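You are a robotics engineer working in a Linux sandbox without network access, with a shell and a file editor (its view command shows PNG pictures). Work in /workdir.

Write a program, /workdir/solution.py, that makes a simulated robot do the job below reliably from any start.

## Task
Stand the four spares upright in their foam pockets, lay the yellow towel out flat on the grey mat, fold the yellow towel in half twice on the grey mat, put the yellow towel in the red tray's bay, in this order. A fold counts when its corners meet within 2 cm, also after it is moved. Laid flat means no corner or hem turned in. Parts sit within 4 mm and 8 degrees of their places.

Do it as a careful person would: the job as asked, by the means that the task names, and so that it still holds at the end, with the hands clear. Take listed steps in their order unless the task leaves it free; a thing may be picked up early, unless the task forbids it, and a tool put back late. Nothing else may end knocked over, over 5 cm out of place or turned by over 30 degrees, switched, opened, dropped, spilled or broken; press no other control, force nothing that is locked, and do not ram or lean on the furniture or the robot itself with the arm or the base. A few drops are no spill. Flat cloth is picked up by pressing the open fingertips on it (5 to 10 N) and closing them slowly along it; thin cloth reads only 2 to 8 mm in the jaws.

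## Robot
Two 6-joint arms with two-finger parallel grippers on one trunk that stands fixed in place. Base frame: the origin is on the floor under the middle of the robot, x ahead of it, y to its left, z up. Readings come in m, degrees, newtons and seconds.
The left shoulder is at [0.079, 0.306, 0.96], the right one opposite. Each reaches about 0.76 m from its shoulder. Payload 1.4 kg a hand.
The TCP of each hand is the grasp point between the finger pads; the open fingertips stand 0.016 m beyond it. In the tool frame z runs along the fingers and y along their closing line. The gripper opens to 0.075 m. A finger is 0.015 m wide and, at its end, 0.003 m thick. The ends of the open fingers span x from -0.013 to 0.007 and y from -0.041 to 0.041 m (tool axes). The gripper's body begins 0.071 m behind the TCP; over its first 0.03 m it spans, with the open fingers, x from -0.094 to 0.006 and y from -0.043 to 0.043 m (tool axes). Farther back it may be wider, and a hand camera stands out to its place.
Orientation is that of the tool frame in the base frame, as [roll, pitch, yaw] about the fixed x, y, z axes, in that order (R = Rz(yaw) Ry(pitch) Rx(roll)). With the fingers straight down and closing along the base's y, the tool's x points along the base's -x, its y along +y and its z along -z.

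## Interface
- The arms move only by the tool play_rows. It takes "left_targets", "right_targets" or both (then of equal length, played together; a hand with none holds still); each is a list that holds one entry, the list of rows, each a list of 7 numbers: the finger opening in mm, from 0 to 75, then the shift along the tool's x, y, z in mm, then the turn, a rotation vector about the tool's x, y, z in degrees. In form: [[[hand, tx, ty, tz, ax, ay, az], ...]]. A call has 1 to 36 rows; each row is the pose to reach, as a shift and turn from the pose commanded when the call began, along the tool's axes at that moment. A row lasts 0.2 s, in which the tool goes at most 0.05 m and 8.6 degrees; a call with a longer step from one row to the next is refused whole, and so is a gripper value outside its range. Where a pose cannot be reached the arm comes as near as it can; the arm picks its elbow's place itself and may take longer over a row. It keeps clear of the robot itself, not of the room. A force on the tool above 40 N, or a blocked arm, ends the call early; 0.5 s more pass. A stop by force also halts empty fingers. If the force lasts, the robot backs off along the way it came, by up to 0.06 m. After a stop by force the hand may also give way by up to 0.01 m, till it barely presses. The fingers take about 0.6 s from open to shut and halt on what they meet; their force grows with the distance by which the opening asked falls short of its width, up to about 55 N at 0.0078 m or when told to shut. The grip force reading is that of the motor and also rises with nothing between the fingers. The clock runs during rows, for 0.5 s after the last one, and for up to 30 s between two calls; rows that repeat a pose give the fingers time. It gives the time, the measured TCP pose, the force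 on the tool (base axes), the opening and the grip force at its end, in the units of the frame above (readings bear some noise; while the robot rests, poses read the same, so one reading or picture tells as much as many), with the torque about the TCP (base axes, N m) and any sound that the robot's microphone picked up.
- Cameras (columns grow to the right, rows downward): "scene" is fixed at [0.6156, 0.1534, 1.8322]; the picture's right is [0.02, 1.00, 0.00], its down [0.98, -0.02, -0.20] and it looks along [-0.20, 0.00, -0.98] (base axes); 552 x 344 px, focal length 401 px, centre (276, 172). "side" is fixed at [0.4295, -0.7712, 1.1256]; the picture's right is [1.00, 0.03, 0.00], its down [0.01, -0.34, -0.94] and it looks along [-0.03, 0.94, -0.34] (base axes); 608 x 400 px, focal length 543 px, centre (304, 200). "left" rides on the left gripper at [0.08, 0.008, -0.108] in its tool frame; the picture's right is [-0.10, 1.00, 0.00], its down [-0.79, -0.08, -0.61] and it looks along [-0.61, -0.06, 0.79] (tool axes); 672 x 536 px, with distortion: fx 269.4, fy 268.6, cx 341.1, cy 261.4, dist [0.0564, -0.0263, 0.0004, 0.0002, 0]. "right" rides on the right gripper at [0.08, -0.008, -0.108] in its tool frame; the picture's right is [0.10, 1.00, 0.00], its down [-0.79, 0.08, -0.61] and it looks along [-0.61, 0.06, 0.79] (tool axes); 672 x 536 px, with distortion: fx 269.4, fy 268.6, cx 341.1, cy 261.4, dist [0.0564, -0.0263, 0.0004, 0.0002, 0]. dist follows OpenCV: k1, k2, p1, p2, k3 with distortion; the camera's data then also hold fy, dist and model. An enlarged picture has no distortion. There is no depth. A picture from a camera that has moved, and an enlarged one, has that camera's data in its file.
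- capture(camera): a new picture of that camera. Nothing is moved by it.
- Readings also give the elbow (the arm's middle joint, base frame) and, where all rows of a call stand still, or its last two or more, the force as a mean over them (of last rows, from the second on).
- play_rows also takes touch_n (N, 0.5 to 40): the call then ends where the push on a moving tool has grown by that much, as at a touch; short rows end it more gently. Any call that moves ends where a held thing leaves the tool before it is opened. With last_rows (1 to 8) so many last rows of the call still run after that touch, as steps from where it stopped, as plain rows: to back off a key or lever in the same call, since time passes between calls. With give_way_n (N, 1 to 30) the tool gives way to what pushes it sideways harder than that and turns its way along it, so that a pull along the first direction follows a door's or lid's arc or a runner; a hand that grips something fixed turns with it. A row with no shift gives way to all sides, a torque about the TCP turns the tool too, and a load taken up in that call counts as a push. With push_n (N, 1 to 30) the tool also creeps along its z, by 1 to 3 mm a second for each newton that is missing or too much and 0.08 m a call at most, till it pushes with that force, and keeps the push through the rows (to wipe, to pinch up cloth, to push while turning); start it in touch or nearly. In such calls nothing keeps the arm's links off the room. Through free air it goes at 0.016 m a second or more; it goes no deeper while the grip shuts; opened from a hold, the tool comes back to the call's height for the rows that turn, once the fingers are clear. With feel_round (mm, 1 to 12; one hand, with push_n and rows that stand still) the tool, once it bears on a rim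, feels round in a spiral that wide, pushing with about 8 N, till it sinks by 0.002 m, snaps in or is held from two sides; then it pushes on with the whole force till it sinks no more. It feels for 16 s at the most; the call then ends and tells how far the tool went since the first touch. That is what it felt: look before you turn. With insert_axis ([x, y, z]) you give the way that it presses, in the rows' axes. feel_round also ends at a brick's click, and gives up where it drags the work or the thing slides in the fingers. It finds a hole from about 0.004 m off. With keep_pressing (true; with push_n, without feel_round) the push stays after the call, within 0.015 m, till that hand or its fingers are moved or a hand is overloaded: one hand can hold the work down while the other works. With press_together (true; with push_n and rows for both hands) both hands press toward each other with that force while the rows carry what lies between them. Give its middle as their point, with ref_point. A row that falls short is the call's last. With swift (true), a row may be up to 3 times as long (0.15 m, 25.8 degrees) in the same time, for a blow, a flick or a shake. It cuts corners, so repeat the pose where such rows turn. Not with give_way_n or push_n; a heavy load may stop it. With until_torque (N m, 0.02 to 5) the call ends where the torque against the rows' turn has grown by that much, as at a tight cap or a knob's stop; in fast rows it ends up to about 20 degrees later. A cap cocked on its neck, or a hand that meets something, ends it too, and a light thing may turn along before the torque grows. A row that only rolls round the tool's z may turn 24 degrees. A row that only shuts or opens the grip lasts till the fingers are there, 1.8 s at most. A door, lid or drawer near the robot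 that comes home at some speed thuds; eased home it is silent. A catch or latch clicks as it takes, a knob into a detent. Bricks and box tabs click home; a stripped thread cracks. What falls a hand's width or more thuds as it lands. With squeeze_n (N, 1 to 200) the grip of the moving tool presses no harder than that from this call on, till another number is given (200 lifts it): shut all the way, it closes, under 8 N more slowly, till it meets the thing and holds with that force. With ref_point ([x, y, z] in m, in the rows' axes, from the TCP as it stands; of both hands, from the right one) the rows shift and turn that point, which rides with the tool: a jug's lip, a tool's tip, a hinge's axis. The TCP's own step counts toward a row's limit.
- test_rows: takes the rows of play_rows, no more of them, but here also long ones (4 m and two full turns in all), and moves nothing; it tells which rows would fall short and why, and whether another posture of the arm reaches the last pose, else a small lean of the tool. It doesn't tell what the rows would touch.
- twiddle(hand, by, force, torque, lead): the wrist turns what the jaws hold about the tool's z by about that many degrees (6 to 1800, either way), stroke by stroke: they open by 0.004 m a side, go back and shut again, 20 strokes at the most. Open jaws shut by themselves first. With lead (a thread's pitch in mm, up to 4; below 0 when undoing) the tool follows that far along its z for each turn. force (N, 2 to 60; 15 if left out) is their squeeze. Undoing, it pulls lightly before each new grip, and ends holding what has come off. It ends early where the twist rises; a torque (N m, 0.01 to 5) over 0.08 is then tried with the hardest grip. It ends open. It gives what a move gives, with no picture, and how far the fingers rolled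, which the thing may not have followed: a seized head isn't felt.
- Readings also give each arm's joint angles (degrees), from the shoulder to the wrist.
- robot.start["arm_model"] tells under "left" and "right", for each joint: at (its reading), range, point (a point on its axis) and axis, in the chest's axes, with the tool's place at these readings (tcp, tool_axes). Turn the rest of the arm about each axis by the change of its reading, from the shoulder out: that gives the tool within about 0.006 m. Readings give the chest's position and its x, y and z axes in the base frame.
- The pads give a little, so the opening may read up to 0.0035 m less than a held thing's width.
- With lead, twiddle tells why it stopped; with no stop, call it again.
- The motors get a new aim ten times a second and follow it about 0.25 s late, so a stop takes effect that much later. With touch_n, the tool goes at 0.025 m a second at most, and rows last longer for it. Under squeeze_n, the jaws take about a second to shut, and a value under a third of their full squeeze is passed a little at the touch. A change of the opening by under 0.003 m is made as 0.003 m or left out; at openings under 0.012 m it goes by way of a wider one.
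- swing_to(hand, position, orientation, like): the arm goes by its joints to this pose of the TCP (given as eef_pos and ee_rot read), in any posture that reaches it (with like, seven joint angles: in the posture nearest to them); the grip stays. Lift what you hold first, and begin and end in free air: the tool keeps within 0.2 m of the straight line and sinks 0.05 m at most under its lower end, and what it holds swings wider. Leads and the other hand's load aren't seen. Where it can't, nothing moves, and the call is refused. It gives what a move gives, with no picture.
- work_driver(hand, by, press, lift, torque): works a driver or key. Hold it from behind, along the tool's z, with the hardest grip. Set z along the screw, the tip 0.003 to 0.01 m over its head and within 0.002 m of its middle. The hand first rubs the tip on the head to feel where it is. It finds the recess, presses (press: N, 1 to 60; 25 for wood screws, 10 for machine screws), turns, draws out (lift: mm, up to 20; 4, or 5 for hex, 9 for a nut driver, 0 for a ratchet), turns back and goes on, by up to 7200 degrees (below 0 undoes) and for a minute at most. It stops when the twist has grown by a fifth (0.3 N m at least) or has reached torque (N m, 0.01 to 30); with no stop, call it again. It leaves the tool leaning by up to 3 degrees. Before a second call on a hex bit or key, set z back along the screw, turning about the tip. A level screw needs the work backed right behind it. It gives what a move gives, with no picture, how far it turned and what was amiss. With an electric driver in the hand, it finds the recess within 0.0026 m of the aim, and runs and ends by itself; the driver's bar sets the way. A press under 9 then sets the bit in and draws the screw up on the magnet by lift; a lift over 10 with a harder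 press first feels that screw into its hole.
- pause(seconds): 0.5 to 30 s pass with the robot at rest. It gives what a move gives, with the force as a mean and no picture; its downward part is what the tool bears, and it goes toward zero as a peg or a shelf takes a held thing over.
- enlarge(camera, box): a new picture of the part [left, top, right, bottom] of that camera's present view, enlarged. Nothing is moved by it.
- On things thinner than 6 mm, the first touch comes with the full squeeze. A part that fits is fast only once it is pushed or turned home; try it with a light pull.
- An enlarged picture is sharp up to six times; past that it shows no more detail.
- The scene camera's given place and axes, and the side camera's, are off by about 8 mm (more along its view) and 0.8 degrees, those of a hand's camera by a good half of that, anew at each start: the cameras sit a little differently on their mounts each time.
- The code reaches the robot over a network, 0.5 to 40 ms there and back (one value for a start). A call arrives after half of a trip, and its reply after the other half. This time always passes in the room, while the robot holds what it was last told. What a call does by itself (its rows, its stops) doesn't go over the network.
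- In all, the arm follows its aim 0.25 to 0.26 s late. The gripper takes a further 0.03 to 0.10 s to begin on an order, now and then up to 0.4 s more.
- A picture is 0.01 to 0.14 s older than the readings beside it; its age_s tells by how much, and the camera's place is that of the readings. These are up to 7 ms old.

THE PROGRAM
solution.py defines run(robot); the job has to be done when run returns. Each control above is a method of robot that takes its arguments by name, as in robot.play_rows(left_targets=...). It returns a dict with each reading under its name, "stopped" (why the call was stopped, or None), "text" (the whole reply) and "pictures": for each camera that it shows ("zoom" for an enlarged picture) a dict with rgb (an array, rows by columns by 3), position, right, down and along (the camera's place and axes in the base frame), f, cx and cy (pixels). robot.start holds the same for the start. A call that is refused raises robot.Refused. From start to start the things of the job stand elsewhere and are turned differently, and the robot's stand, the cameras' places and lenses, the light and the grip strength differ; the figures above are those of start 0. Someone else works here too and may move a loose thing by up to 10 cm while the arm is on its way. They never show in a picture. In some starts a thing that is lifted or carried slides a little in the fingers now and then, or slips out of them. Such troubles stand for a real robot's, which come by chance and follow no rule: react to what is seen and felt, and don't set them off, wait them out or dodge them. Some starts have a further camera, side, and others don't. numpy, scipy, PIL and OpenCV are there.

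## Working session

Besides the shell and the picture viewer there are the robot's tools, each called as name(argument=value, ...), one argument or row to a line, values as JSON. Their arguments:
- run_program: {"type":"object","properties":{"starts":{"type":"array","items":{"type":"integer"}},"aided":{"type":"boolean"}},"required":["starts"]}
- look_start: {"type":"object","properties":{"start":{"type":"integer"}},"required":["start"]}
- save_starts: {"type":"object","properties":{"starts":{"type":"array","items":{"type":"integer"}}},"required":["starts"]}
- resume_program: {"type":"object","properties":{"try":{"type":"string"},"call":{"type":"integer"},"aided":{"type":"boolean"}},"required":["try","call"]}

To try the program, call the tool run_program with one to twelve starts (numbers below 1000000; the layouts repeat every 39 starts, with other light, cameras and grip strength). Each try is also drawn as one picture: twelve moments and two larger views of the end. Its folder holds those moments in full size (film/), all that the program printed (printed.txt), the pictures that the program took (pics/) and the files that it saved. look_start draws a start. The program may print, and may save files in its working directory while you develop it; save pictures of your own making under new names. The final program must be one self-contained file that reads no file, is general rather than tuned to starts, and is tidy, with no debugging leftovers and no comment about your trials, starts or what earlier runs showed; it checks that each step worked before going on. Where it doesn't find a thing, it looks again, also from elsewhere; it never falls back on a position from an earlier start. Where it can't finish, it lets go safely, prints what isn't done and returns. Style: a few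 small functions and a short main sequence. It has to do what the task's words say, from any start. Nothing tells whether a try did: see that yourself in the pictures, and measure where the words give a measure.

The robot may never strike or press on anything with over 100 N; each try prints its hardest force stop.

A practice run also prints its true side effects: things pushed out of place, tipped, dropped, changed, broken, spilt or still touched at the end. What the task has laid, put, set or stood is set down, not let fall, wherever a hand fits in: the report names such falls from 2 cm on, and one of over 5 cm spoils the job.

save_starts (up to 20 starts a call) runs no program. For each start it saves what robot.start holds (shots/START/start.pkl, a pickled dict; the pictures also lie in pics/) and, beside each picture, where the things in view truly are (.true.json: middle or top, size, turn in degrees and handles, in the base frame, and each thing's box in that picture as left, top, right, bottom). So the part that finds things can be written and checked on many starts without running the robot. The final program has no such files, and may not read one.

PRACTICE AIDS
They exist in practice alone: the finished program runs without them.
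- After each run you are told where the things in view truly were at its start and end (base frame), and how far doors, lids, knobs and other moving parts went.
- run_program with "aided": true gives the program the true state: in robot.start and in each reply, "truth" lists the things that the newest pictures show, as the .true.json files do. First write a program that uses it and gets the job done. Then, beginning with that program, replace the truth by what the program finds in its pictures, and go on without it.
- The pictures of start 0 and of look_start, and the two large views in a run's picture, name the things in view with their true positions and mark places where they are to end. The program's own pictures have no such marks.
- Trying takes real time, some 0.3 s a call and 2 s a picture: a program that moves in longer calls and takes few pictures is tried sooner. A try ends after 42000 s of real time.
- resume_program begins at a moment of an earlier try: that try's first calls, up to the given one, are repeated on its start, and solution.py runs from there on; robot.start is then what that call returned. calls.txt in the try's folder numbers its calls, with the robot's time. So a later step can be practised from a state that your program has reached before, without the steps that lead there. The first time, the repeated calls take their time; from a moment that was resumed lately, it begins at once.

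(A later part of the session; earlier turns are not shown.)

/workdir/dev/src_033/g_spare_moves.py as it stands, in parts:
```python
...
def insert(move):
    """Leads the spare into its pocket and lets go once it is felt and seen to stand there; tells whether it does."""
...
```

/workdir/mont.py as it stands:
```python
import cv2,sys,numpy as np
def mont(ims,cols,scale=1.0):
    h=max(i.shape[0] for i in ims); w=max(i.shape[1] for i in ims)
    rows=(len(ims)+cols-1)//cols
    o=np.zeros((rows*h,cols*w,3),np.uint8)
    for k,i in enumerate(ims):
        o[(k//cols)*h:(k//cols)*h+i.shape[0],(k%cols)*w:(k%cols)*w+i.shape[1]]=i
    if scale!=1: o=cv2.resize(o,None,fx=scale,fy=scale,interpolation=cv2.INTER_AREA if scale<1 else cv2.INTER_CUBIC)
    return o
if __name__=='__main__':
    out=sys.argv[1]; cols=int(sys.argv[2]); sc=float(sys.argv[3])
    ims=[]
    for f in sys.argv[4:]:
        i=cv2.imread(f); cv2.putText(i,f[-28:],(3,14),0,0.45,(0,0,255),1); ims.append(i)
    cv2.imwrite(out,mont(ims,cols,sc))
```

```bash
cd /workdir; for s in 0 14; do echo == $s; sed -n '/STEP stow/,/STEP spread\|OVER/p' runs/034_start$s/log.txt | cut -c1-230; done; cat dev/show.py; ls runs/034_start0/pics | tail -12
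```

```text
== 0
STEP stow 333.8
pinch right [-205, -38, 0] [1.     0.0064 0.    ] 0.14 True 0.04 pitch 8 lean 15
   t=340.5 right p=[0.3325 0.1544 0.8051] e=[-2.3  1.6  2.5] r=[0.5 0.3 0.2] tilt=17 F=[-0.3 -1.5  0.3] w=0.0484 g=0.1 dq=[ 0.1 -0.6  0.6 -0.3 -0.5  0.1]
   look right 117 d [-0.7 -1.1 -1.7] [ 0.   0.5 -0.7] sd [0.6 1.3 1.2]
   view 56 right
   hem 4.5 0.41
   t=342.1 right p=[0.337  0.1505 0.7547] e=[-2.4 -2.3 -3.9] r=[-0.7  0.4 -0.1] tilt=17 F=[-0.2 -0.6  0.8] w=0.0484 g=0.0 dq=[ 0.1  0.5 -0.1  0.5  0.   0.2]
   t=343.4 right p=[0.3405 0.1538 0.7466] e=[1.1 1.  4. ] r=[ 0.2 -0.3 -0.1] tilt=18 F=[-1.1  0.6  2.8] w=0.0484 g=0.0 dq=[-0.  -0.2 -0.4  0.4  0.2  0. ]
   t=347.4 right p=[0.3665 0.1549 0.7493] e=[9.5 2.  4.4] r=[ 0.5 -1.3 -0.3] tilt=28 F=[-4.2 -4.7  8.7] w=0.0079 g=53.7 dq=[-0.5  0.4 -1.4 -0.2  0.8 -0.6]
   grip 348.1 [(0.0079, 54.0)] None
GLANCE closed 348.1 [[-169, -11, 38], [-168, -16, 43], [-159, -25, 13], [-167, -24, 31]] {'right': ([-157, -36, 14], 0.0079)}
   t=349.9 right p=[0.3744 0.1559 0.7765] e=[-4.   0.9 -2.8] r=[0.1 0.5 0.3] tilt=26 F=[-3.4 -5.4 -0.4] w=0.0077 g=53.7 dq=[ 0.3 -0.1  0.7 -0.4 -0.5  0.1]
   held [(0.0077, 53.7)]
   t=352.8 right p=[0.4422 0.1264 0.9675] e=[ 0.2 -2.3 -0.7] r=[-0.7 -0.1  0.5] tilt=33 F=[ 0.   0.4 -2.5] w=0.0077 g=53.7 dq=[-0.1  0.2 -0.3  0.7  0.1 -0.8]
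   t=364.8 right p=[ 0.6341 -0.142   0.9555] e=[ -3.6  -1.6 -16.7] r=[-1.6  3.3  0.1] tilt=74 F=[ 1.5 -0.7  1.6] w=0.0075 g=51.2 dq=[-0.   0.3  0.   3.1 -0.  -0.5]
GLANCE hanging 364.8 [[84, -352, 230], [80, -344, 228], [116, -342, 230], [88, -347, 231]] {'right': ([111, -333, 221], 0.0075)}
   t=368.8 right p=[ 0.4961 -0.1821  0.776 ] e=[4.7 1.8 6.3] r=[ 0.4 -1.6 -0.1] tilt=47 F=[0.2 0.4 2.4] w=0.0075 g=51.4 dq=[ 0.1 -0.3  0.1 -1.5  0.2  0.1]
   t=370.1 right p=[ 0.5015 -0.1806  0.7624] e=[8.9 3.3 8.8] r=[ 1.1 -2.1  0.1] tilt=47 F=[-2.   0.1  2.8] w=0.0075 g=51.1 dq=[-0.1 -0.2 -0.5 -1.5 -0.4  0.2]
GLANCE placed 370.1 [[-41, -392, 47], [-46, -385, 49], [-11, -383, 36], [-36, -388, 46]] {'right': ([-22, -371, 27], 0.0075)}
   t=372.6 right p=[ 0.475  -0.1833  0.7506] e=[ 1.3  0.8 -1. ] r=[-0.1 -0.5  0. ] tilt=18 F=[-4.   0.1  2.2] w=0.0528 g=0.0 dq=[ 0.2  0.1  0.2 -0.8  0.2  0.1]
   t=374.2 right p=[ 0.4746 -0.183   0.8072] e=[-0.4  0.3  1.6] r=[0.1 0.2 0. ] tilt=17 F=[-0.3  0.3 -3. ] w=0.0528 g=0.0 dq=[ 0.  -0.1 -0.3  0.5 -0.1 -0. ]
GLANCE left 374.2 [[-75, -405, 13], [-75, -401, 7], [-17, -389, 31], [-62, -388, 18]] {}
   t=378.4 right p=[ 0.2712 -0.3554  0.9837] e=[-1.5  1.2  3.7] r=[ 0.  -0.4 -0.6] tilt=0 F=[ 2.5 -0.6  2.1] w=0.0528 g=0.0 dq=[-0.  -0.7 -0.2  0.5 -0.1  0.6]
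   view 57 zoom
   view 58 zoom
   view 59 zoom
TOWEL 59 378.4 box [198. 154.] at [  23. -342.] yaw -4.5 area 0.277 TRUE [[-75, -405, 13], [-75, -401, 7], [-17, -389, 31], [-62, -388, 18]] open 0.29 d01,12,23,30,02,13=[4, 59, 45, 21, 60, 18]
   view 60 zoom
folded? [9.6 3.6] 0.93
   view 61 zoom
MISFIT 61 4 true 60 seen 27 with covered 27 [[-59, -386, 30], [-74, -408, 10], [-76, -407, 10], [-76, -407, 10]]
OVER 378.4
== 14
STEP stow 258.8
pinch right [-119, -46, 0] [0.9995 0.0315 0.    ] 0.14 True 0.04 pitch 8 lean 15
   t=266.0 right p=[0.292  0.1907 0.8071] e=[-1.4  2.2  4.5] r=[0.9 0.2 0.1] tilt=18 F=[-1.6 -6.3  0.4] w=0.0485 g=0.0 dq=[ 0.1 -1.   0.8 -0.6 -0.4  0.1]
   look right 116 d [ 2.2 -1.  -1.2] [-0.1  0.3 -0.5] sd [0.9 1.2 0.8]
   view 48 right
   hem -0.5 0.51
   t=267.6 right p=[0.2921 0.1856 0.7535] e=[-0.8 -2.8 -5.1] r=[-0.4  0.5 -0.5] tilt=17 F=[ 0.6 -0.3  1.1] w=0.0485 g=0.1 dq=[-0.1  0.4  0.2 -0.  -0.3  0.4]
   t=268.6 right p=[0.2924 0.1868 0.7468] e=[-0.5 -1.6  4.2] r=[-0.4 -0.2 -0.3] tilt=17 F=[-1.  -0.6  3. ] w=0.0485 g=0.0 dq=[ 0.1 -0.3 -0.2  0.9  0.4  0.3]
   t=272.6 right p=[0.3167 0.1904 0.7488] e=[6.1 1.4 3.9] r=[-0.  -0.9  0.4] tilt=27 F=[-3.9 -2.2 10.7] w=0.0078 g=52.0 dq=[-0.3  0.2 -0.9  0.1  0.7 -1. ]
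   grip 273.3 [(0.0078, 51.8)] None
GLANCE closed 273.3 [[-88, -17, 31], [-87, -20, 36], [-86, -30, 7], [-85, -30, 23]] {'right': ([-79, -43, 14], 0.0078)}
   t=275.1 right p=[0.3268 0.1921 0.78  ] e=[-2.   1.4  1.1] r=[0.4 0.6 0.3] tilt=26 F=[-1.3 -1.9 -1.5] w=0.0074 g=50.8 dq=[ 0.  -0.3  0.2 -0.1 -0.7 -0. ]
   held [(0.0074, 50.8)]
   t=278.1 right p=[0.4008 0.1708 0.9743] e=[2.8 3.6 2. ] r=[-0.3 -1.1  0.4] tilt=34 F=[3.1 5.6 0.3] w=0.0074 g=50.5 dq=[ 0.3  1.7 -3.3  1.3  0.8 -0.7]
   t=289.5 right p=[ 0.4989 -0.1005  0.9585] e=[ -7.9  -1.9 -17.9] r=[-2.   3.1  0.9] tilt=63 F=[ 0.4 -0.5  1.2] w=0.0063 g=44.3 dq=[ 0.1  0.4  0.8  2.3 -0.7 -0.4]
GLANCE hanging 289.5 [[85, -362, 229], [80, -351, 229], [85, -379, 16], [90, -353, 228]] {'right': ([103, -334, 223], 0.0063)}
   t=293.8 right p=[ 0.3584 -0.1408  0.7718] e=[ 1.4 -0.2  1.8] r=[ 0.2 -0.8 -0.5] tilt=46 F=[0.6 0.1 2.1] w=0.0063 g=44.6 dq=[ 0.2  0.1  0.2 -0.9  0.7  0.5]
   t=295.1 right p=[ 0.365  -0.1355  0.7587] e=[6.7 5.1 5.1] r=[ 1.5 -1.4 -0.6] tilt=47 F=[-0.9 -0.1  3.5] w=0.0063 g=44.4 dq=[ 0.1  0.3 -0.6 -1.3  0.2  0.8]
GLANCE placed 295.1 [[-41, -401, 36], [-47, -391, 38], [77, -392, 13], [-37, -391, 35]] {'right': ([-31, -369, 24], 0.0063)}
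   t=297.5 right p=[ 0.3436 -0.1374  0.7524] e=[4.2 3.2 0.8] r=[ 0.3 -0.6  0.5] tilt=16 F=[-2.8 -0.5  1.2] w=0.0522 g=0.5 dq=[ 0.   0.3 -0.5 -0.6 -0.  -0.4]
   t=299.1 right p=[ 0.3459 -0.1354  0.8104] e=[2.3 1.9 3. ] r=[ 0.1 -0.1 -0.4] tilt=15 F=[ 0.6  0.2 -2.5] w=0.0522 g=0.2 dq=[ 0.2 -0.  -0.8  0.7  0.1  0.6]
GLANCE left 299.1 [[-52, -408, 13], [-61, -399, 7], [77, -392, 12], [-44, -389, 20]] {}
   t=303.9 right p=[ 0.2723 -0.3573  0.9829] e=[-0.2 -0.6  2.9] r=[-0.2 -0.9 -0.3] tilt=1 F=[ 0.2  1.3 -2.5] w=0.0522 g=0.1 dq=[-0.2 -0.8 -0.1 -0.  -0.1  0. ]
   view 49 zoom
   view 50 zoom
   view 51 zoom
TOWEL 51 303.9 box [208. 186.] at [  33. -346.] yaw 12.7 area 0.285 TRUE [[-52, -408, 13], [-61, -399, 7], [77, -392, 12], [-44, -389, 21]] open 0.29 d01,12,23,30,02,13=[13, 138, 121, 21, 130, 20]
   view 52 zoom
folded? [42.4 13.7] 0.75
SPREAD stow 52 [13, 20, 21, 121, 130, 138] {}
STEP spread_towel 303.9
import sys,pickle,glob,cv2,numpy as np
sys.path[:0]=['/workdir']
from mont import mont
def show(d,ids,cols=4,size=400,out='v/a.png',gain=True):
    ims=[]
    for f in sorted(glob.glob(d+'/v*.pkl')):
        n=int(f.split('/v')[-1][:3]); tag=f.split('_')[-1][:-4]
        if n in ids or tag in ids:
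            k=pickle.load(open(f,'rb')); im=k['picture']['rgb'][...,::-1].copy()
            if gain: im=np.clip(im*min(3,230/np.percentile(im,99)),0,255).astype(np.uint8)
            im=cv2.resize(im,None,fx=size/im.shape[1],fy=size/im.shape[1],interpolation=cv2.INTER_AREA)
            cv2.putText(im,f"{d.split('start')[-1]}:{n} {tag} t={k['t']}",(3,14),0,0.45,(0,0,255),1); ims.append(im)
    return ims
if __name__=='__main__':
    cols=int(sys.argv[1]); size=int(sys.argv[2]); ims=[]
    for spec in sys.argv[3:]:
        d,ids=spec.split(':'); ids=[int(i) if i.isdigit() else i for i in ids.split(',')]
        ims+=show('runs/'+d,ids,size=size)
    cv2.imwrite('v/a.png',mont(ims,cols))
247_zoom.json
247_zoom.png
249_zoom.json
249_zoom.png
250_zoom.json
250_zoom.png
251_zoom.json
251_zoom.png
252_zoom.json
252_zoom.png
253_zoom.json
253_zoom.png
```

```bash
cd /workdir; python - <<'E'
import cv2,glob,sys
sys.path.insert(0,'.')
from mont import mont
ims=[]
for s,n in ((0,9),(14,None)):
    f=sorted(glob.glob(f'runs/034_start{s}/pics/*_zoom.png'))
    print([x.split('/')[-1][:3] for x in f[-26:]])
E
python dev/show.py 3 520 034_start0:56,59,61 034_start14:48,51,52
```

```text
['178', '183', '188', '191', '192', '193', '194', '202', '205', '210', '214', '216', '217', '218', '225', '226', '227', '235', '240', '244', '247', '249', '250', '251', '252', '253']
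['144', '145', '146', '147', '155', '159', '163', '167', '169', '170', '171', '178', '179', '180', '188', '194', '197', '200', '203', '204', '205', '206', '218', '222', '243', '244']
```

View /workdir/v/a.png

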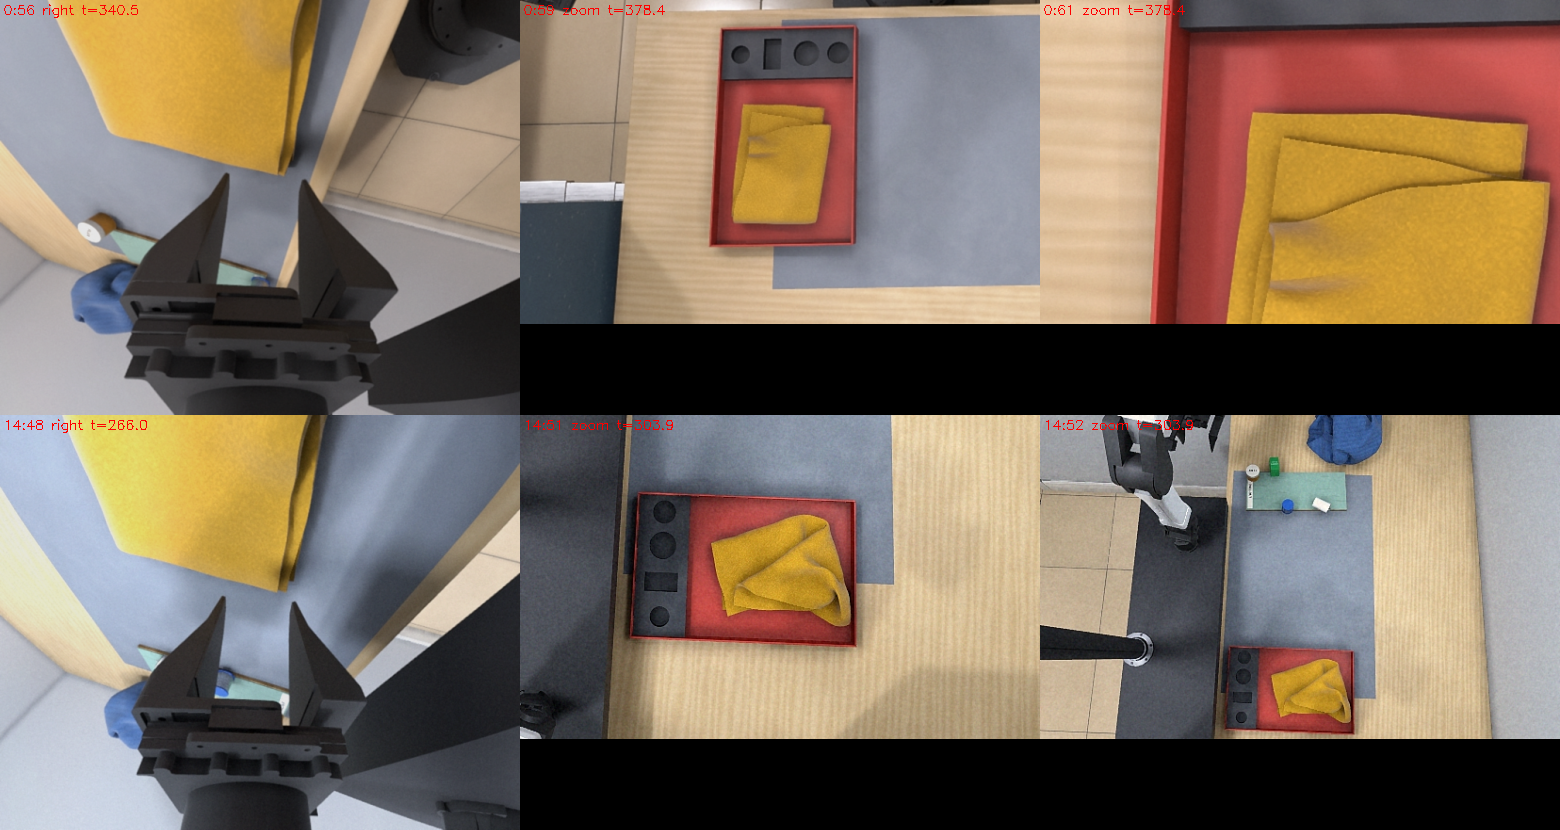

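```bash
cd /workdir; for s in 0 1 13 12; do echo == $s; sed -n '/STEP fold_across/,/SPREAD fold_across/p' runs/034_start$s/log.txt | grep -v "view\|folded" | cut -c1-200; done
```

```text
== 0
STEP fold_across 284.1
FOLD left start [-152, -162, 3] end [-124, 217, 3] shove 0 0.0
pinch left [-152, -162, 0] [0.0531 0.9986 0.    ] 0.0 True 0.03 pitch 0 lean 11
   t=290.6 left p=[0.3723 0.0392 0.8002] e=[-0.4 -1.6  1.7] r=[-0.4 -0.3 -0.4] tilt=10 F=[0.2 1.2 1. ] w=0.0374 g=0.0 dq=[ 0.2 -0.5  0.4 -0.4 -0.1 -0.2]
   look left 206 d [ 0.3 -0.7  0.5] [-0.2 -0.5  0.5] sd [0.3 0.3 0.6]
   hem -1.0 0.52
   t=292.2 left p=[0.3727 0.0402 0.7526] e=[ 0.1  0.4 -1.9] r=[ 0. -0.  0.] tilt=11 F=[-0.3 -1.4  2. ] w=0.0374 g=0.0 dq=[-0.   0.1  0.3 -0.4  0.  -0. ]
   t=293.8 left p=[0.3725 0.0405 0.7405] e=[-0.1  0.8  2. ] r=[ 0.   0.1 -0.1] tilt=11 F=[-0.3  0.2  3.4] w=0.0374 g=0.1 dq=[-0.1 -0.3  0.   0.3 -0.  -0.2]
   t=297.2 left p=[0.3698 0.0574 0.7414] e=[-3.6  2.3  2.3] r=[ 0.6  1.1 -0.3] tilt=26 F=[ 2.1 -5.4  6.9] w=0.0059 g=8.2 dq=[ 0.1  0.1 -0.3  1.2 -0.2 -0.4]
   grip 297.9 [(0.0059, 8.6)] None
GLANCE closed 297.9 [[-88, -157, 12], [-99, -161, 7], [-64, 205, 3], [-59, 211, 14]] {'left': ([-154, -133, 6], 0.0059)}
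   t=299.4 left p=[0.371  0.067  0.7673] e=[ 0.5 -2.5 -4. ] r=[-0.2 -0.2 -0.1] tilt=25 F=[ 4.7 -5.5 -0.8] w=0.0059 g=8.6 dq=[ 0.2  0.6 -0.4 -0.5 -0.1  0.1]
   held [(0.0059, 8.6)]
FOLD left b [-120, 205, 0] w 0.0059
   t=304.2 left p=[0.4039 0.3751 0.7817] e=[1.8 2.7 0.5] r=[ 0.3 -0.6 -0. ] tilt=53 F=[-4.8 -4.4  1.1] w=0.0057 g=7.3 dq=[-0.2  0.  -0.6  0.   0.1 -0.3]
GLANCE arched 304.2 [[-48, 197, 42], [-57, 188, 57], [-64, 205, 3], [-59, 211, 14]] {'left': ([-120, 184, 47], 0.0057)}
   look left 299 d [ 1.2  1.5 -0.2] [ 0.2 -0.6 -0.4] sd [0.4 0.4 0.6]
   t=306.0 left p=[0.4068 0.3954 0.7565] e=[ 3.5 -0.1  2.5] r=[-0.2 -0.3 -0.1] tilt=52 F=[-4.5 -5.4  1.2] w=0.0057 g=7.6 dq=[ 0.2  0.5 -1.6  1.  -0.3 -0.2]
   t=306.8 left p=[0.4051 0.3957 0.7566] e=[1.8 0.2 2.6] r=[-0.4 -0.2 -0.2] tilt=52 F=[ 5.2  2.2 -0.5] w=0.0057 g=7.5 dq=[ 0.   0.5 -1.4  1.3 -0.3 -0.5]
GLANCE placed 306.8 [[-46, 215, 19], [-57, 210, 34], [-65, 212, 3], [-60, 218, 13]] {'left': ([-119, 205, 22], 0.0057)}
   lean [np.float64(52.0)]
   grip 307.7 [(0.0187, 0.0)] None
   t=308.4 left p=[0.4054 0.405  0.7584] e=[-0.3 -0.6 -2.3] r=[-0.4  0.4  0.1] tilt=51 F=[ 5.1  3.9 -1.6] w=0.0187 g=0.1 dq=[-0.   0.8 -0.6  0.4 -0.2  0.1]
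   t=310.4 left p=[0.4146 0.4645 0.7948] e=[6.1 5.2 1.5] r=[ 0.9 -1.4  0. ] tilt=45 F=[ 1.   0.  -2.4] w=0.0297 g=0.0 dq=[-0.1  0.3 -1.7 -0.1 -0.1 -0.2]
GLANCE let go 310.4 [[-46, 215, 14], [-52, 210, 20], [-64, 213, 3], [-59, 219, 11]] {}
   t=314.5 left p=[0.1153 0.5136 0.9849] e=[1.7 0.2 4.9] r=[ 1.2 -0.4 -0.3] tilt=1 F=[0.4 2.  0.4] w=0.0297 g=0.1 dq=[ 0.4 -1.  -0.4  0.1  0.   0.1]
TOWEL 50 314.5 box [152. 193.] at [-128.  130.] yaw -3.7 area 0.268 TRUE [[-46, 215, 14], [-52, 210, 20], [-64, 213, 3], [-59, 219, 11]] open 0.28 d01,12,23,30,02,13=[8, 12, 8, 14, 18, 11]
MISFIT 52 4 true 18 seen 9 with covered 16 [[-51, 209, 26], [-48, 217, 6], [-47, 217, 6], [-47, 217, 6], [-62, 215, 3]]
SPREAD fold_across 52 [8, 8, 11, 12, 14, 18] {}
== 1
STEP fold_across 196.6
FOLD left start [-97, -164, 3] end [-98, 213, 3] shove 0 0.0
pinch left [-97, -164, 0] [0.0016 1.     0.    ] 0.0 True 0.03 pitch 0 lean 11
   t=203.9 left p=[ 0.386  -0.0177  0.8019] e=[-3.9 -4.4  3.4] r=[-0.5 -0.3 -0. ] tilt=9 F=[-5.6  6.   0.1] w=0.0374 g=0.1 dq=[ 0.6 -1.3  1.8 -0.9 -0.3  0.6]
   look left 113 d [-3.4  0.7 -1.6] [0.3 0.1 0.4] sd [0.5 0.3 0.6]
   hem 1.0 0.48
   t=205.6 left p=[ 0.3925 -0.0139  0.7528] e=[ 2.5 -1.6 -1.7] r=[-0.5 -0.5  0.2] tilt=10 F=[-5.8  5.5  1.8] w=0.0374 g=0.0 dq=[-0.1 -0.   0.2 -0.9 -0.   0.1]
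   t=207.1 left p=[ 0.3902 -0.0108  0.7404] e=[0.2 1.5 1.9] r=[ 0.1  0.1 -0. ] tilt=11 F=[-4.8  4.6  4.9] w=0.0374 g=0.0 dq=[-0.1 -0.1 -0.2  0.5  0.  -0.2]
   t=211.0 left p=[0.3888 0.0148 0.7454] e=[-1.2 11.7  6.4] r=[2.3 0.3 0.1] tilt=23 F=[-2.  -0.6  5.1] w=0.0046 g=51.2 dq=[-0.4 -1.6  2.6  0.8  1.4  0. ]
   grip 211.7 [(0.0046, 51.4)] None
GLANCE closed 211.7 [[-33, 209, 10], [-30, 204, 5], [-67, -156, 11], [-51, -142, 28]] {'left': ([-98, -124, 10], 0.0046)}
   t=213.2 left p=[0.3874 0.0277 0.7719] e=[-1.4  0.9 -3.5] r=[0.1 0.1 0.1] tilt=22 F=[ 5.8 -6.1 -1.1] w=0.0046 g=51.1 dq=[ 0.  -0.3  1.4 -0.9 -0.   0.2]
   held [(0.0046, 51.1)]
FOLD left b [-94, 201, 0] w 0.0046
   t=218.0 left p=[0.3952 0.3186 0.7805] e=[ 2.6  1.7 -0.7] r=[ 0.7 -0.4  0.1] tilt=54 F=[-5.1 -3.3  1.1] w=0.0046 g=50.4 dq=[ 0.  -0.1 -0.2 -0.6  0.4  0.5]
GLANCE arched 218.0 [[-33, 209, 10], [-30, 204, 5], [-48, 173, 72], [-43, 203, 59]] {'left': ([-92, 180, 45], 0.0046)}
   look left 249 d [1.  1.4 0.7] [ 0.2 -1.  -0.3] sd [1.1 0.3 0.5]
   t=219.9 left p=[0.3939 0.3389 0.7621] e=[ 1.3 -1.1  8.1] r=[-0.2 -0.  -0.5] tilt=55 F=[-4.8 -4.2  4.3] w=0.0046 g=50.9 dq=[ 0.3 -0.5 -0.8  1.7 -0.1 -0.4]
   t=220.6 left p=[0.3928 0.3385 0.7626] e=[ 0.2 -1.4  8.6] r=[-0.5  0.1 -0.5] tilt=55 F=[ 0.6 -2.5  6.9] w=0.0046 g=50.8 dq=[ 0.2 -0.5 -0.7  2.  -0.2 -0.7]
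GLANCE placed 220.6 [[-34, 214, 11], [-31, 209, 5], [-49, 194, 53], [-46, 221, 39]] {'left': ([-94, 200, 28], 0.0046)}
   lean [np.float64(55.0)]
   grip 221.6 [(0.0168, 0.1)] None
   t=222.5 left p=[0.3968 0.3464 0.7719] e=[ 3.1  2.3 -1.6] r=[-0.2 -0.1  0.8] tilt=55 F=[ 0.3  0.3 -1.2] w=0.0175 g=0.0 dq=[-0.3  0.7 -0.9 -0.1 -0.5  0.4]
   t=224.4 left p=[0.3913 0.3986 0.8046] e=[-2.5 -0.7  0.4] r=[-0.2  0.3 -0.1] tilt=51 F=[ 2.   1.7 -2.5] w=0.0304 g=0.1 dq=[-0.1 -0.2  0.5  0.2  0.  -0.2]
GLANCE let go 224.4 [[-33, 214, 9], [-31, 209, 3], [-41, 211, 32], [-43, 235, 15]] {}
   t=228.6 left p=[0.1143 0.5135 0.9832] e=[0.9 0.2 3.2] r=[ 1.2 -0.5 -0.3] tilt=1 F=[1.6 2.8 1.6] w=0.0304 g=0.1 dq=[ 0.1 -1.2  0.2 -0.4 -0.2 -0.2]
TOWEL 42 228.6 box [138. 206.] at [-103.  132.] yaw -1.2 area 0.257 TRUE [[-33, 214, 9], [-31, 209, 3], [-41, 211, 32], [-43, 235, 15]] open 0.27 d01,12,23,30,02,13=[5, 10, 24, 23, 9, 28]
MISFIT 44 4 true 28 seen 28 with covered 28 [[-42, 209, 26], [-43, 233, 6], [-43, 233, 6], [-32, 208, 6], [-36, 212, 3]]
flat? [0.138  0.2056] -1.2 0.257 0.024 [0.8, 1.0, 1.3, 1.7] [0.3844 0.2708 0.738 ]
SPREAD fold_across 44 [5, 9, 10, 23, 24, 28] {}
== 13
STEP fold_across 195.8
FOLD left start [-140, -177, 3] end [-126, 200, 3] shove 0 0.28
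pinch left [-140, -177, 0] [0.0341 0.9994 0.    ] 0.28 True 0.03 pitch 16 lean 11
   t=203.5 left p=[ 0.3934 -0.0923  0.8049] e=[ 2.3 -2.2  4.1] r=[-1.2  0.1  0.4] tilt=19 F=[-3.   2.7 -0.3] w=0.0374 g=0.0 dq=[-0.3 -0.4 -0.3 -0.2 -0.8  0.1]
   look left 166 d [-0.  -0.6 -2.1] [ 0.3 -0.1  0.5] sd [0.3 0.4 0.6]
   hem 4.0 0.42
   t=205.2 left p=[ 0.3897 -0.0876  0.7568] e=[-1.6 -1.4  0.1] r=[-0.5  0.1  0.2] tilt=19 F=[ 0.1 -0.2  2.1] w=0.0374 g=0.1 dq=[ 0.1 -0.6  1.1 -0.7 -0.4  0.3]
   t=206.7 left p=[ 0.3892 -0.0856  0.7434] e=[-2.1  0.6  2.6] r=[ 0.   0.4 -0.3] tilt=19 F=[-4.   1.   5.2] w=0.0374 g=0.0 dq=[ 0.  -0.6  0.6  0.2 -0.3 -0.3]
   t=210.1 left p=[ 0.3941 -0.0637  0.7437] e=[2.3 7.2 2.4] r=[1.7 0.1 0.1] tilt=29 F=[-0.1 -3.7  7.7] w=0.0042 g=55.1 dq=[-0.4  2.6 -5.4  4.1  0.9 -0.3]
   grip 210.8 [(0.0042, 55.2)] None
GLANCE closed 210.8 [[-65, 196, 12], [-62, 191, 6], [-91, -172, 3], [-88, -167, 9]] {'left': ([-136, -139, 9], 0.0042)}
   t=212.5 left p=[ 0.3952 -0.0533  0.7695] e=[ 0.7 -1.6 -4.1] r=[-0.2 -0.4  0. ] tilt=29 F=[ 3.9 -6.9 -1.7] w=0.0042 g=54.6 dq=[ 0.1  0.2  0.6 -1.1  0.1  0.1]
   held [(0.0042, 54.6)]
FOLD left b [-122, 188, 0] w 0.0042
   t=217.3 left p=[0.4067 0.2425 0.7807] e=[-0.5  2.7 -0.5] r=[ 0.9  0.4 -0.4] tilt=54 F=[-3.1 -2.2  1. ] w=0.0038 g=55.2 dq=[-0.   0.1 -0.6  0.8  1.1 -0.1]
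GLANCE arched 217.3 [[-63, 197, 12], [-61, 192, 7], [-81, 128, 65], [-75, 138, 31]] {'left': ([-124, 167, 46], 0.0038)}
   look left 271 d [ 1.5 -0.1 -1.2] [ 0.2 -0.9 -0.4] sd [0.4 0.6 1.2]
   t=219.1 left p=[0.4094 0.2611 0.7585] e=[ 1.5 -1.8  4.5] r=[0.2 0.3 0.1] tilt=54 F=[-3.3 -3.2  3.2] w=0.0038 g=55.3 dq=[ 0.3 -0.5 -0.2  0.4  0.1  0.8]
   t=219.8 left p=[0.4072 0.2624 0.7571] e=[-0.8 -0.6  3.1] r=[-0.5  0.6  0.3] tilt=55 F=[ 1.  -0.6  2.2] w=0.0038 g=54.7 dq=[-0.1 -0.  -0.2  0.9 -0.4 -0. ]
GLANCE placed 219.8 [[-60, 199, 12], [-58, 195, 7], [-70, 181, 41], [-72, 200, 15]] {'left': ([-123, 187, 22], 0.0038)}
   lean [np.float64(55.0)]
   grip 220.8 [(0.0168, 0.0)] None
   t=221.5 left p=[0.4094 0.2705 0.7586] e=[ 2.6 -1.5 -0.6] r=[-0.7 -0.4  0.4] tilt=55 F=[-3.6 -2.8  1.8] w=0.0168 g=0.0 dq=[ 0.   0.4 -0.3 -0.3 -0.9  0.1]
   t=223.4 left p=[0.4094 0.3273 0.7904] e=[0.7 0.3 0.4] r=[-0.1 -0.2 -0.1] tilt=55 F=[-4.9 -3.2  1. ] w=0.0297 g=0.1 dq=[-0.   0.2 -0.4  0.3 -0.1 -0.3]
GLANCE let go 223.4 [[-60, 202, 11], [-58, 197, 5], [-69, 185, 35], [-66, 202, 21]] {}
   t=228.2 left p=[0.1142 0.5153 0.9814] e=[0.7 1.9 1.4] r=[ 0.7 -0.1 -0.6] tilt=1 F=[2.  2.9 1.4] w=0.0297 g=0.0 dq=[ 0.2 -0.3 -0.2 -0.3  0.1 -0.5]
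TOWEL 43 228.2 box [141. 190.] at [-140.  117.] yaw -9.4 area 0.252 TRUE [[-60, 202, 11], [-58, 197, 5], [-69, 185, 35], [-66, 202, 21]] open 0.26 d01,12,23,30,02,13=[5, 16, 17, 6, 19, 9]
MISFIT 45 4 true 19 seen 20 with covered 20 [[-73, 184, 26], [-62, 202, 6], [-62, 202, 6], [-62, 200, 6], [-65, 196, 3]]
flat? [0.1415 0.19  ] -9.4 0.252 0.0136 [0.8, 0.9, 1.4, 1.7] [0.3906 0.192  0.738 ]
SPREAD fold_across 45 [5, 6, 9, 16, 17, 19] {}
== 12
STEP fold_across 287.6
FOLD left start [-9, -168, 3] end [8, 207, 3] shove 0 0.0
pinch left [-9, -168, 0] [0.0479 0.9989 0.    ] 0.0 True 0.03 pitch 0 lean 11
   t=294.9 left p=[ 0.3749 -0.0215  0.8009] e=[-0.5 -2.1  2.4] r=[-0.4  0.1 -0.3] tilt=10 F=[-4.7  5.9 -0.3] w=0.0374 g=0.1 dq=[ 0.1  0.  -0.6  0.4 -0.3 -0.2]
   look left 79 d [ 0.6  1.8 -1.5] [ 0.7  0.1 -0.1] sd [1.2 0.7 1.1]
   hem -1.0 0.52
   t=296.6 left p=[ 0.3754 -0.0218  0.7558] e=[ 0.  -1.4  1.3] r=[-0.2 -0.3 -0.1] tilt=11 F=[ 0.6 -0.8  0.9] w=0.0374 g=0.0 dq=[ 0.2 -0.5  0.5 -0.5  0.1  0. ]
   t=298.1 left p=[ 0.3742 -0.021   0.7405] e=[-1.1 -0.6  2. ] r=[-0.1 -0.1  0.1] tilt=11 F=[-2.1  0.2  3.9] w=0.0373 g=0.1 dq=[ 0.1 -0.7  0.9 -0.3 -0.   0.2]
   t=301.4 left p=[0.3703 0.0037 0.7419] e=[-5.7  8.8  2.9] r=[1.6 1.5 0.1] tilt=23 F=[ 1.8 -6.2  6.2] w=0.0051 g=15.8 dq=[-0.2 -1.1  2.4  0.8  0.  -0.2]
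   grip 302.2 [(0.0051, 15.5)] None
GLANCE closed 302.2 [[41, -156, 21], [43, -158, 16], [73, 201, 3], [71, 206, 12]] {'left': ([-13, -134, 7], 0.0051)}
   t=303.7 left p=[0.3704 0.0135 0.7679] e=[-0.6 -2.1 -3.8] r=[-0.1  0.3  0.1] tilt=23 F=[ 4.4 -5.9 -1.4] w=0.0051 g=15.3 dq=[ 0.1  1.  -1.2  0.3 -0.3  0.1]
   held [(0.0051, 15.3)]
FOLD left b [11, 195, 0] w 0.0051
   t=308.8 left p=[0.3946 0.3102 0.7818] e=[0.9 1.  0.6] r=[ 0.4 -0.2  0.2] tilt=54 F=[-4.3 -3.1  1. ] w=0.005 g=14.4 dq=[-0.  -0.5  0.3 -0.5  0.2  0.4]
GLANCE arched 308.8 [[72, 193, 42], [75, 181, 36], [74, 201, 3], [71, 206, 12]] {'left': ([11, 173, 47], 0.005)}
   look left 187 d [1.2 1.  1. ] [ 0.  -0.3 -0.1] sd [1.4 0.2 0.8]
   t=310.6 left p=[0.3962 0.33   0.7578] e=[ 1.5 -2.3  3.8] r=[-0.4  0.1  0.1] tilt=55 F=[-3.2 -3.4  2.4] w=0.005 g=14.9 dq=[ 0.2 -0.2 -0.3  0.6 -0.5  0.2]
   t=311.4 left p=[0.3939 0.3304 0.7562] e=[-0.8 -1.9  2.2] r=[-0.7  0.6  0.2] tilt=55 F=[ 2.4 -1.4  2.5] w=0.0051 g=15.9 dq=[ 0.   0.2 -0.2  0.9 -0.5  0. ]
GLANCE placed 311.4 [[74, 207, 18], [78, 195, 18], [73, 205, 3], [70, 211, 11]] {'left': ([11, 193, 21], 0.0051)}
   lean [np.float64(55.0)]
   grip 312.3 [(0.0179, 0.1)] None
   t=313.0 left p=[0.3978 0.341  0.7583] e=[ 4.   0.3 -0.1] r=[ 0. -1.  0.] tilt=54 F=[-1.5 -1.9  0.1] w=0.0181 g=0.0 dq=[ 0.1  0.  -0.5 -0.3 -0.4 -0.2]
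   t=315.1 left p=[0.3924 0.3938 0.789 ] e=[-4.  -2.  -0.3] r=[-0.6  1.  -0.2] tilt=52 F=[ 1.1  0.  -2.4] w=0.0301 g=0.1 dq=[-0.   0.3  0.2  0.7  0.1 -0.2]
GLANCE let go 315.1 [[75, 208, 15], [82, 193, 17], [73, 207, 3], [70, 212, 11]] {}
   t=319.4 left p=[0.1147 0.5147 0.9825] e=[1.2 1.3 2.5] r=[ 0.9 -0.6 -0.3] tilt=1 F=[0.7 3.  1.6] w=0.0301 g=0.1 dq=[-0.  -0.7 -0.1 -0.3 -0.4 -0.3]
TOWEL 52 319.4 box [146. 194.] at [  4. 120.] yaw -4.0 area 0.252 TRUE [[75, 208, 15], [82, 193, 17], [73, 207, 3], [70, 212, 11]] open 0.27 d01,12,23,30,02,13=[17, 17, 6, 6, 2, 22]
MISFIT 54 4 true 22 seen 25 with covered 25 [[82, 193, 26], [69, 212, 6], [74, 208, 6], [82, 192, 6], [69, 206, 3]]
flat? [0.1459 0.1941] -4.0 0.252 0.0389 [0.6, 0.9, 2.0, 3.2] [0.3876 0.2573 0.738 ]
SPREAD fold_across 54 [2, 6, 6, 17, 17, 22] {}
```

```bash
cd /workdir; ls; wc -l src/*.py; cat src/k_folds.py
```

```text
dev
mont.py
pics
runs
shots
solution.py
src
start0
v
   130 src/a_base.py
   231 src/b_sight.py
   382 src/c_arm.py
    64 src/d_room.py
   222 src/e_spare_sight.py
   140 src/f_spare_plans.py
   275 src/g_spare_moves.py
   103 src/h_outline.py
   218 src/i_cloth.py
   184 src/j_towel.py
   126 src/k_folds.py
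    96 src/l_main.py
  2171 total


# ---------------------------------------------------------------- folding and stowing

# A fold's way: its length, its points as shares of that along and up, and the hand's last lean and height.
FIRST_FOLD = 0.235, ((0.2, 0.5), (0.5, 0.48), (0.78, 0.3), (0.93, 0.15)), 0.5, 0.011
SECOND_FOLD = 0.33, ((0.2, 0.3), (0.5, 0.5), (0.75, 0.38), (0.93, 0.14)), 0.95, 0.019
HANGING = 0.7
STRIP, BUNDLE = (0.141, 0.381), (0.144, 0.194)


def lay_over(rig, goals, across, fold):
    """Carries the held cloth across in an arch and lets go of it at the goals.

    The fingers come to point back along the cloth, so that its hem is not bent up."""
    ways, ends, (reach, points, lean, height) = {}, {}, fold
    for hand, (b, R) in goals.items():
        a = b - max(reach, (b - rig.arm[hand].pose[0]) @ across) * across
        arch = [(a + (b - a) * along + reach * up * Z, leaning(R, -across, lean * min(1, 1.4 * along)))
                for along, up in points]
        ways[hand] = [pose for pose in arch if (pose[0] - rig.arm[hand].pose[0]) @ across > 0]
        ends[hand] = b + height * Z, leaning(R, -across, lean)
    carry(rig, ways, step=0.025)
    glance(rig, "arched")  #dbg
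    for hand in goals:
        rig.look(hand)
    carry(rig, ends, step=0.01)
    rig.settle(ends, 0.004)
    glance(rig, "placed"); note("   lean", [np.degrees(np.arcsin(-rig.arm[h].pose[1][:, 2] @ across)).round() for h in ends])  #dbg
    let_go(rig, {hand: across for hand in ends})
    glance(rig, "let go")  #dbg


def fold_away(rig, outline):
    """Lifts the near long side, draws the towel toward the robot, and lays that side on the far one."""
    ahead, left, _ = outline.box().axes.T
    near = {hand: outline.tip(SIDE[hand] * left - ahead) for hand in HANDS}
    pinches = [Pinch(rig, hand, outline.nearest(near[hand] - INSET * SIDE[hand] * left), ahead, SIDE[hand] * left,
                     tab=tab, steady=True) for hand, tab in zip(HANDS, (0.0195, 0.0155))]
    take(rig, *pinches)
    span = norm(rig.arm["left"].pose[0] - rig.arm["right"].pose[0])
    drawn = np.array([max(0.24, rig.bench.mat.corners()[:, 0].min() - 0.045), work_centre(rig)[1], TABLE + 0.14])
    turns = {pinch.hand: hand_down(X * np.sign(pinch.closing[0])) for pinch in pinches}
    carry(rig, {hand: [(drawn + [out, SIDE[hand] * span / 2, 0], turns[hand]) for out in (0.07, 0)] for hand in HANDS},
          step=0.025)
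    outline, goals = Outline(rig.overview(work_centre(rig) - 0.08 * X, 0.24)), {}
    glance(rig, "drawn")  #dbg
    ends = {hand: outline.tip(SIDE[hand] * Y + 1.5 * X) for hand in HANDS}
    if abs(norm(ends["left"] - ends["right"]) - TOWEL_SIZE[1] - 0.006) > 0.02:
        raise Trouble("the towel's far corners are not in view")
    left = unit(ends["left"] - ends["right"])
    ahead, middle = np.cross(left, Z), at_height((ends["left"] + ends["right"]) / 2, TABLE)
    for hand, short in zip(HANDS, (-0.004, 0.0115)):
        goal = middle + (SIDE[hand] * (span / 2 + 0.002) + 0.005) * left - short * ahead
        goals[hand] = goal, turn(Z * bearing(ahead)) @ turns[hand]
        note("FOLD", hand, "start", rel(rig, near[hand]), "end", rel(rig, ends[hand]), "b", rel(rig, goal), "w", rig.arm[hand].width)  #dbg
    lay_over(rig, goals, ahead, FIRST_FOLD)
    return list(ends.values())


def fold_across(rig, outline):
    """Folds the right end of the strip onto the left one."""
    ahead, left, _ = outline.box().axes.T

    def end(side):
        return outline.nearest(outline.tip(ahead + side * left) - 0.062 * ahead)

    ways = (Pinch(rig, "left", end(-1), left, layers=2, tab=0.03, steady=True, shove=shove, cost=min(0.64, 40 * shove))
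            for shove in (0, 0.016))
    pinch = min(ways, key=lambda way: way.cost)
    while pinch.cost > 1.3 and pinch.shove < 0.12:
        pinch = Pinch(rig, "left", end(-1), left, layers=2, tab=0.03, steady=True, shove=pinch.shove + 0.02, cost=0.64)
    note("FOLD left start", rel(rig, end(-1)), "end", rel(rig, end(1)), "shove", pinch.shove, pinch.cost)  #dbg
    take(rig, pinch)
    if pinch.shove > 0.016:
        outline = see_towel(rig, [], end(1))
    goal = at_height(end(1), TABLE) - 0.012 * left + 0.004 * ahead
    note("FOLD left b", rel(rig, goal), "w", rig.arm["left"].width)  #dbg
    lay_over(rig, {"left": (goal, hand_down(pinch.closing))}, left, SECOND_FOLD)
    return [outline.tip(ahead + left)]


def turn_bundle(rig, outline):
    """Presses on the folded towel and slides it round, so that the right hand reaches its loose corners."""
    box, bench = outline.box(), rig.bench
    goal = Rect([max(0.27, bench.mat.corners()[:, 0].min() + 0.015) + BUNDLE[1] / 2,
                 max(-0.02, bench.tray.corners()[:, 1].max() + 0.04 + BUNDLE[0] / 2), TABLE],
                bench.bay.yaw + np.pi / 2, BUNDLE)
    diagonal = unit([*box.size, 0])
    hold = np.r_[box.size / 2, 4 * LAYER] - 0.0615 * diagonal, hand_down(diagonal)
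    way = [compose((at_height(box.centre + (goal.centre - box.centre) * shift, TABLE - 0.002),
                    turn(Z * (box.yaw + (goal.yaw - box.yaw) * twist))), hold)
           for shift, twist in ((0, 0), (0.25, 0), (0.5, 0.4), (0.75, 0.8), (1, 1))]
    rig.travel({"left": raised(way[0], 0.045)}, opening=0.075)
    rig.move({"left": way[0]}, step=0.012)
    rig.move({"left": way[1:]}, step=0.018, forces={"left": -4 * Z})
    rig.lift(["left"], 0.05, step=0.02)


def stow(rig, outline):
    """Takes the folded towel by its four loose corners, hangs it over the bay and lays it in on its other face.

    So it hangs from the fingers bent as it was in the pinch, and its layers do not slide on each other."""
    box, bay = outline.box(), rig.bench.bay
    ahead, left, _ = box.axes.T
    hem = outline.nearest(outline.tip(left - ahead) - 0.028 * left)
    pinch = Pinch(rig, "right", hem, ahead, -left, layers=4, tab=0.04, steady=True)
    take(rig, pinch)
    length = at_height(box.point(box.size[0] / 2, 0) - pinch.pose(0)[0], 0)

    def arc(*points):
        p, R = pinch.pose(0)
        return {"right": [(p + along * length + up * norm(length) * Z, leaning(R, pinch.inward, lean))
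                          for along, up, lean in points]}

    carry(rig, arc((0.2, 0.36, 0), (0.45, 0.8, -0.2), (0.55, 1.38, -0.44)), step=0.025)
    mirror = bay.axes @ np.diag([1, -1, 0]) @ box.axes.T
    pinch.hem = bay.point(0.008, 0) + mirror @ (pinch.hem - box.centre)
    pinch.inward, pinch.closing, length = mirror @ pinch.inward, -mirror @ pinch.closing, mirror @ length
    carry(rig, arc((0.6, 1.38, -0.2), (0.95, 1.38, HANGING)), step=0.025)
    glance(rig, "hanging")  #dbg
    carry(rig, arc((0.95, 1.05, HANGING), (0.85, 0.88, HANGING), (0.5, 0.58, 0.5), (0.1, 0.24, 0.35), (0, 0.12, 0.34)),
          step=0.02)
    pinch.scoop = 0.78
    undo(rig, pinch)
    glance(rig, "left")  #dbg
```

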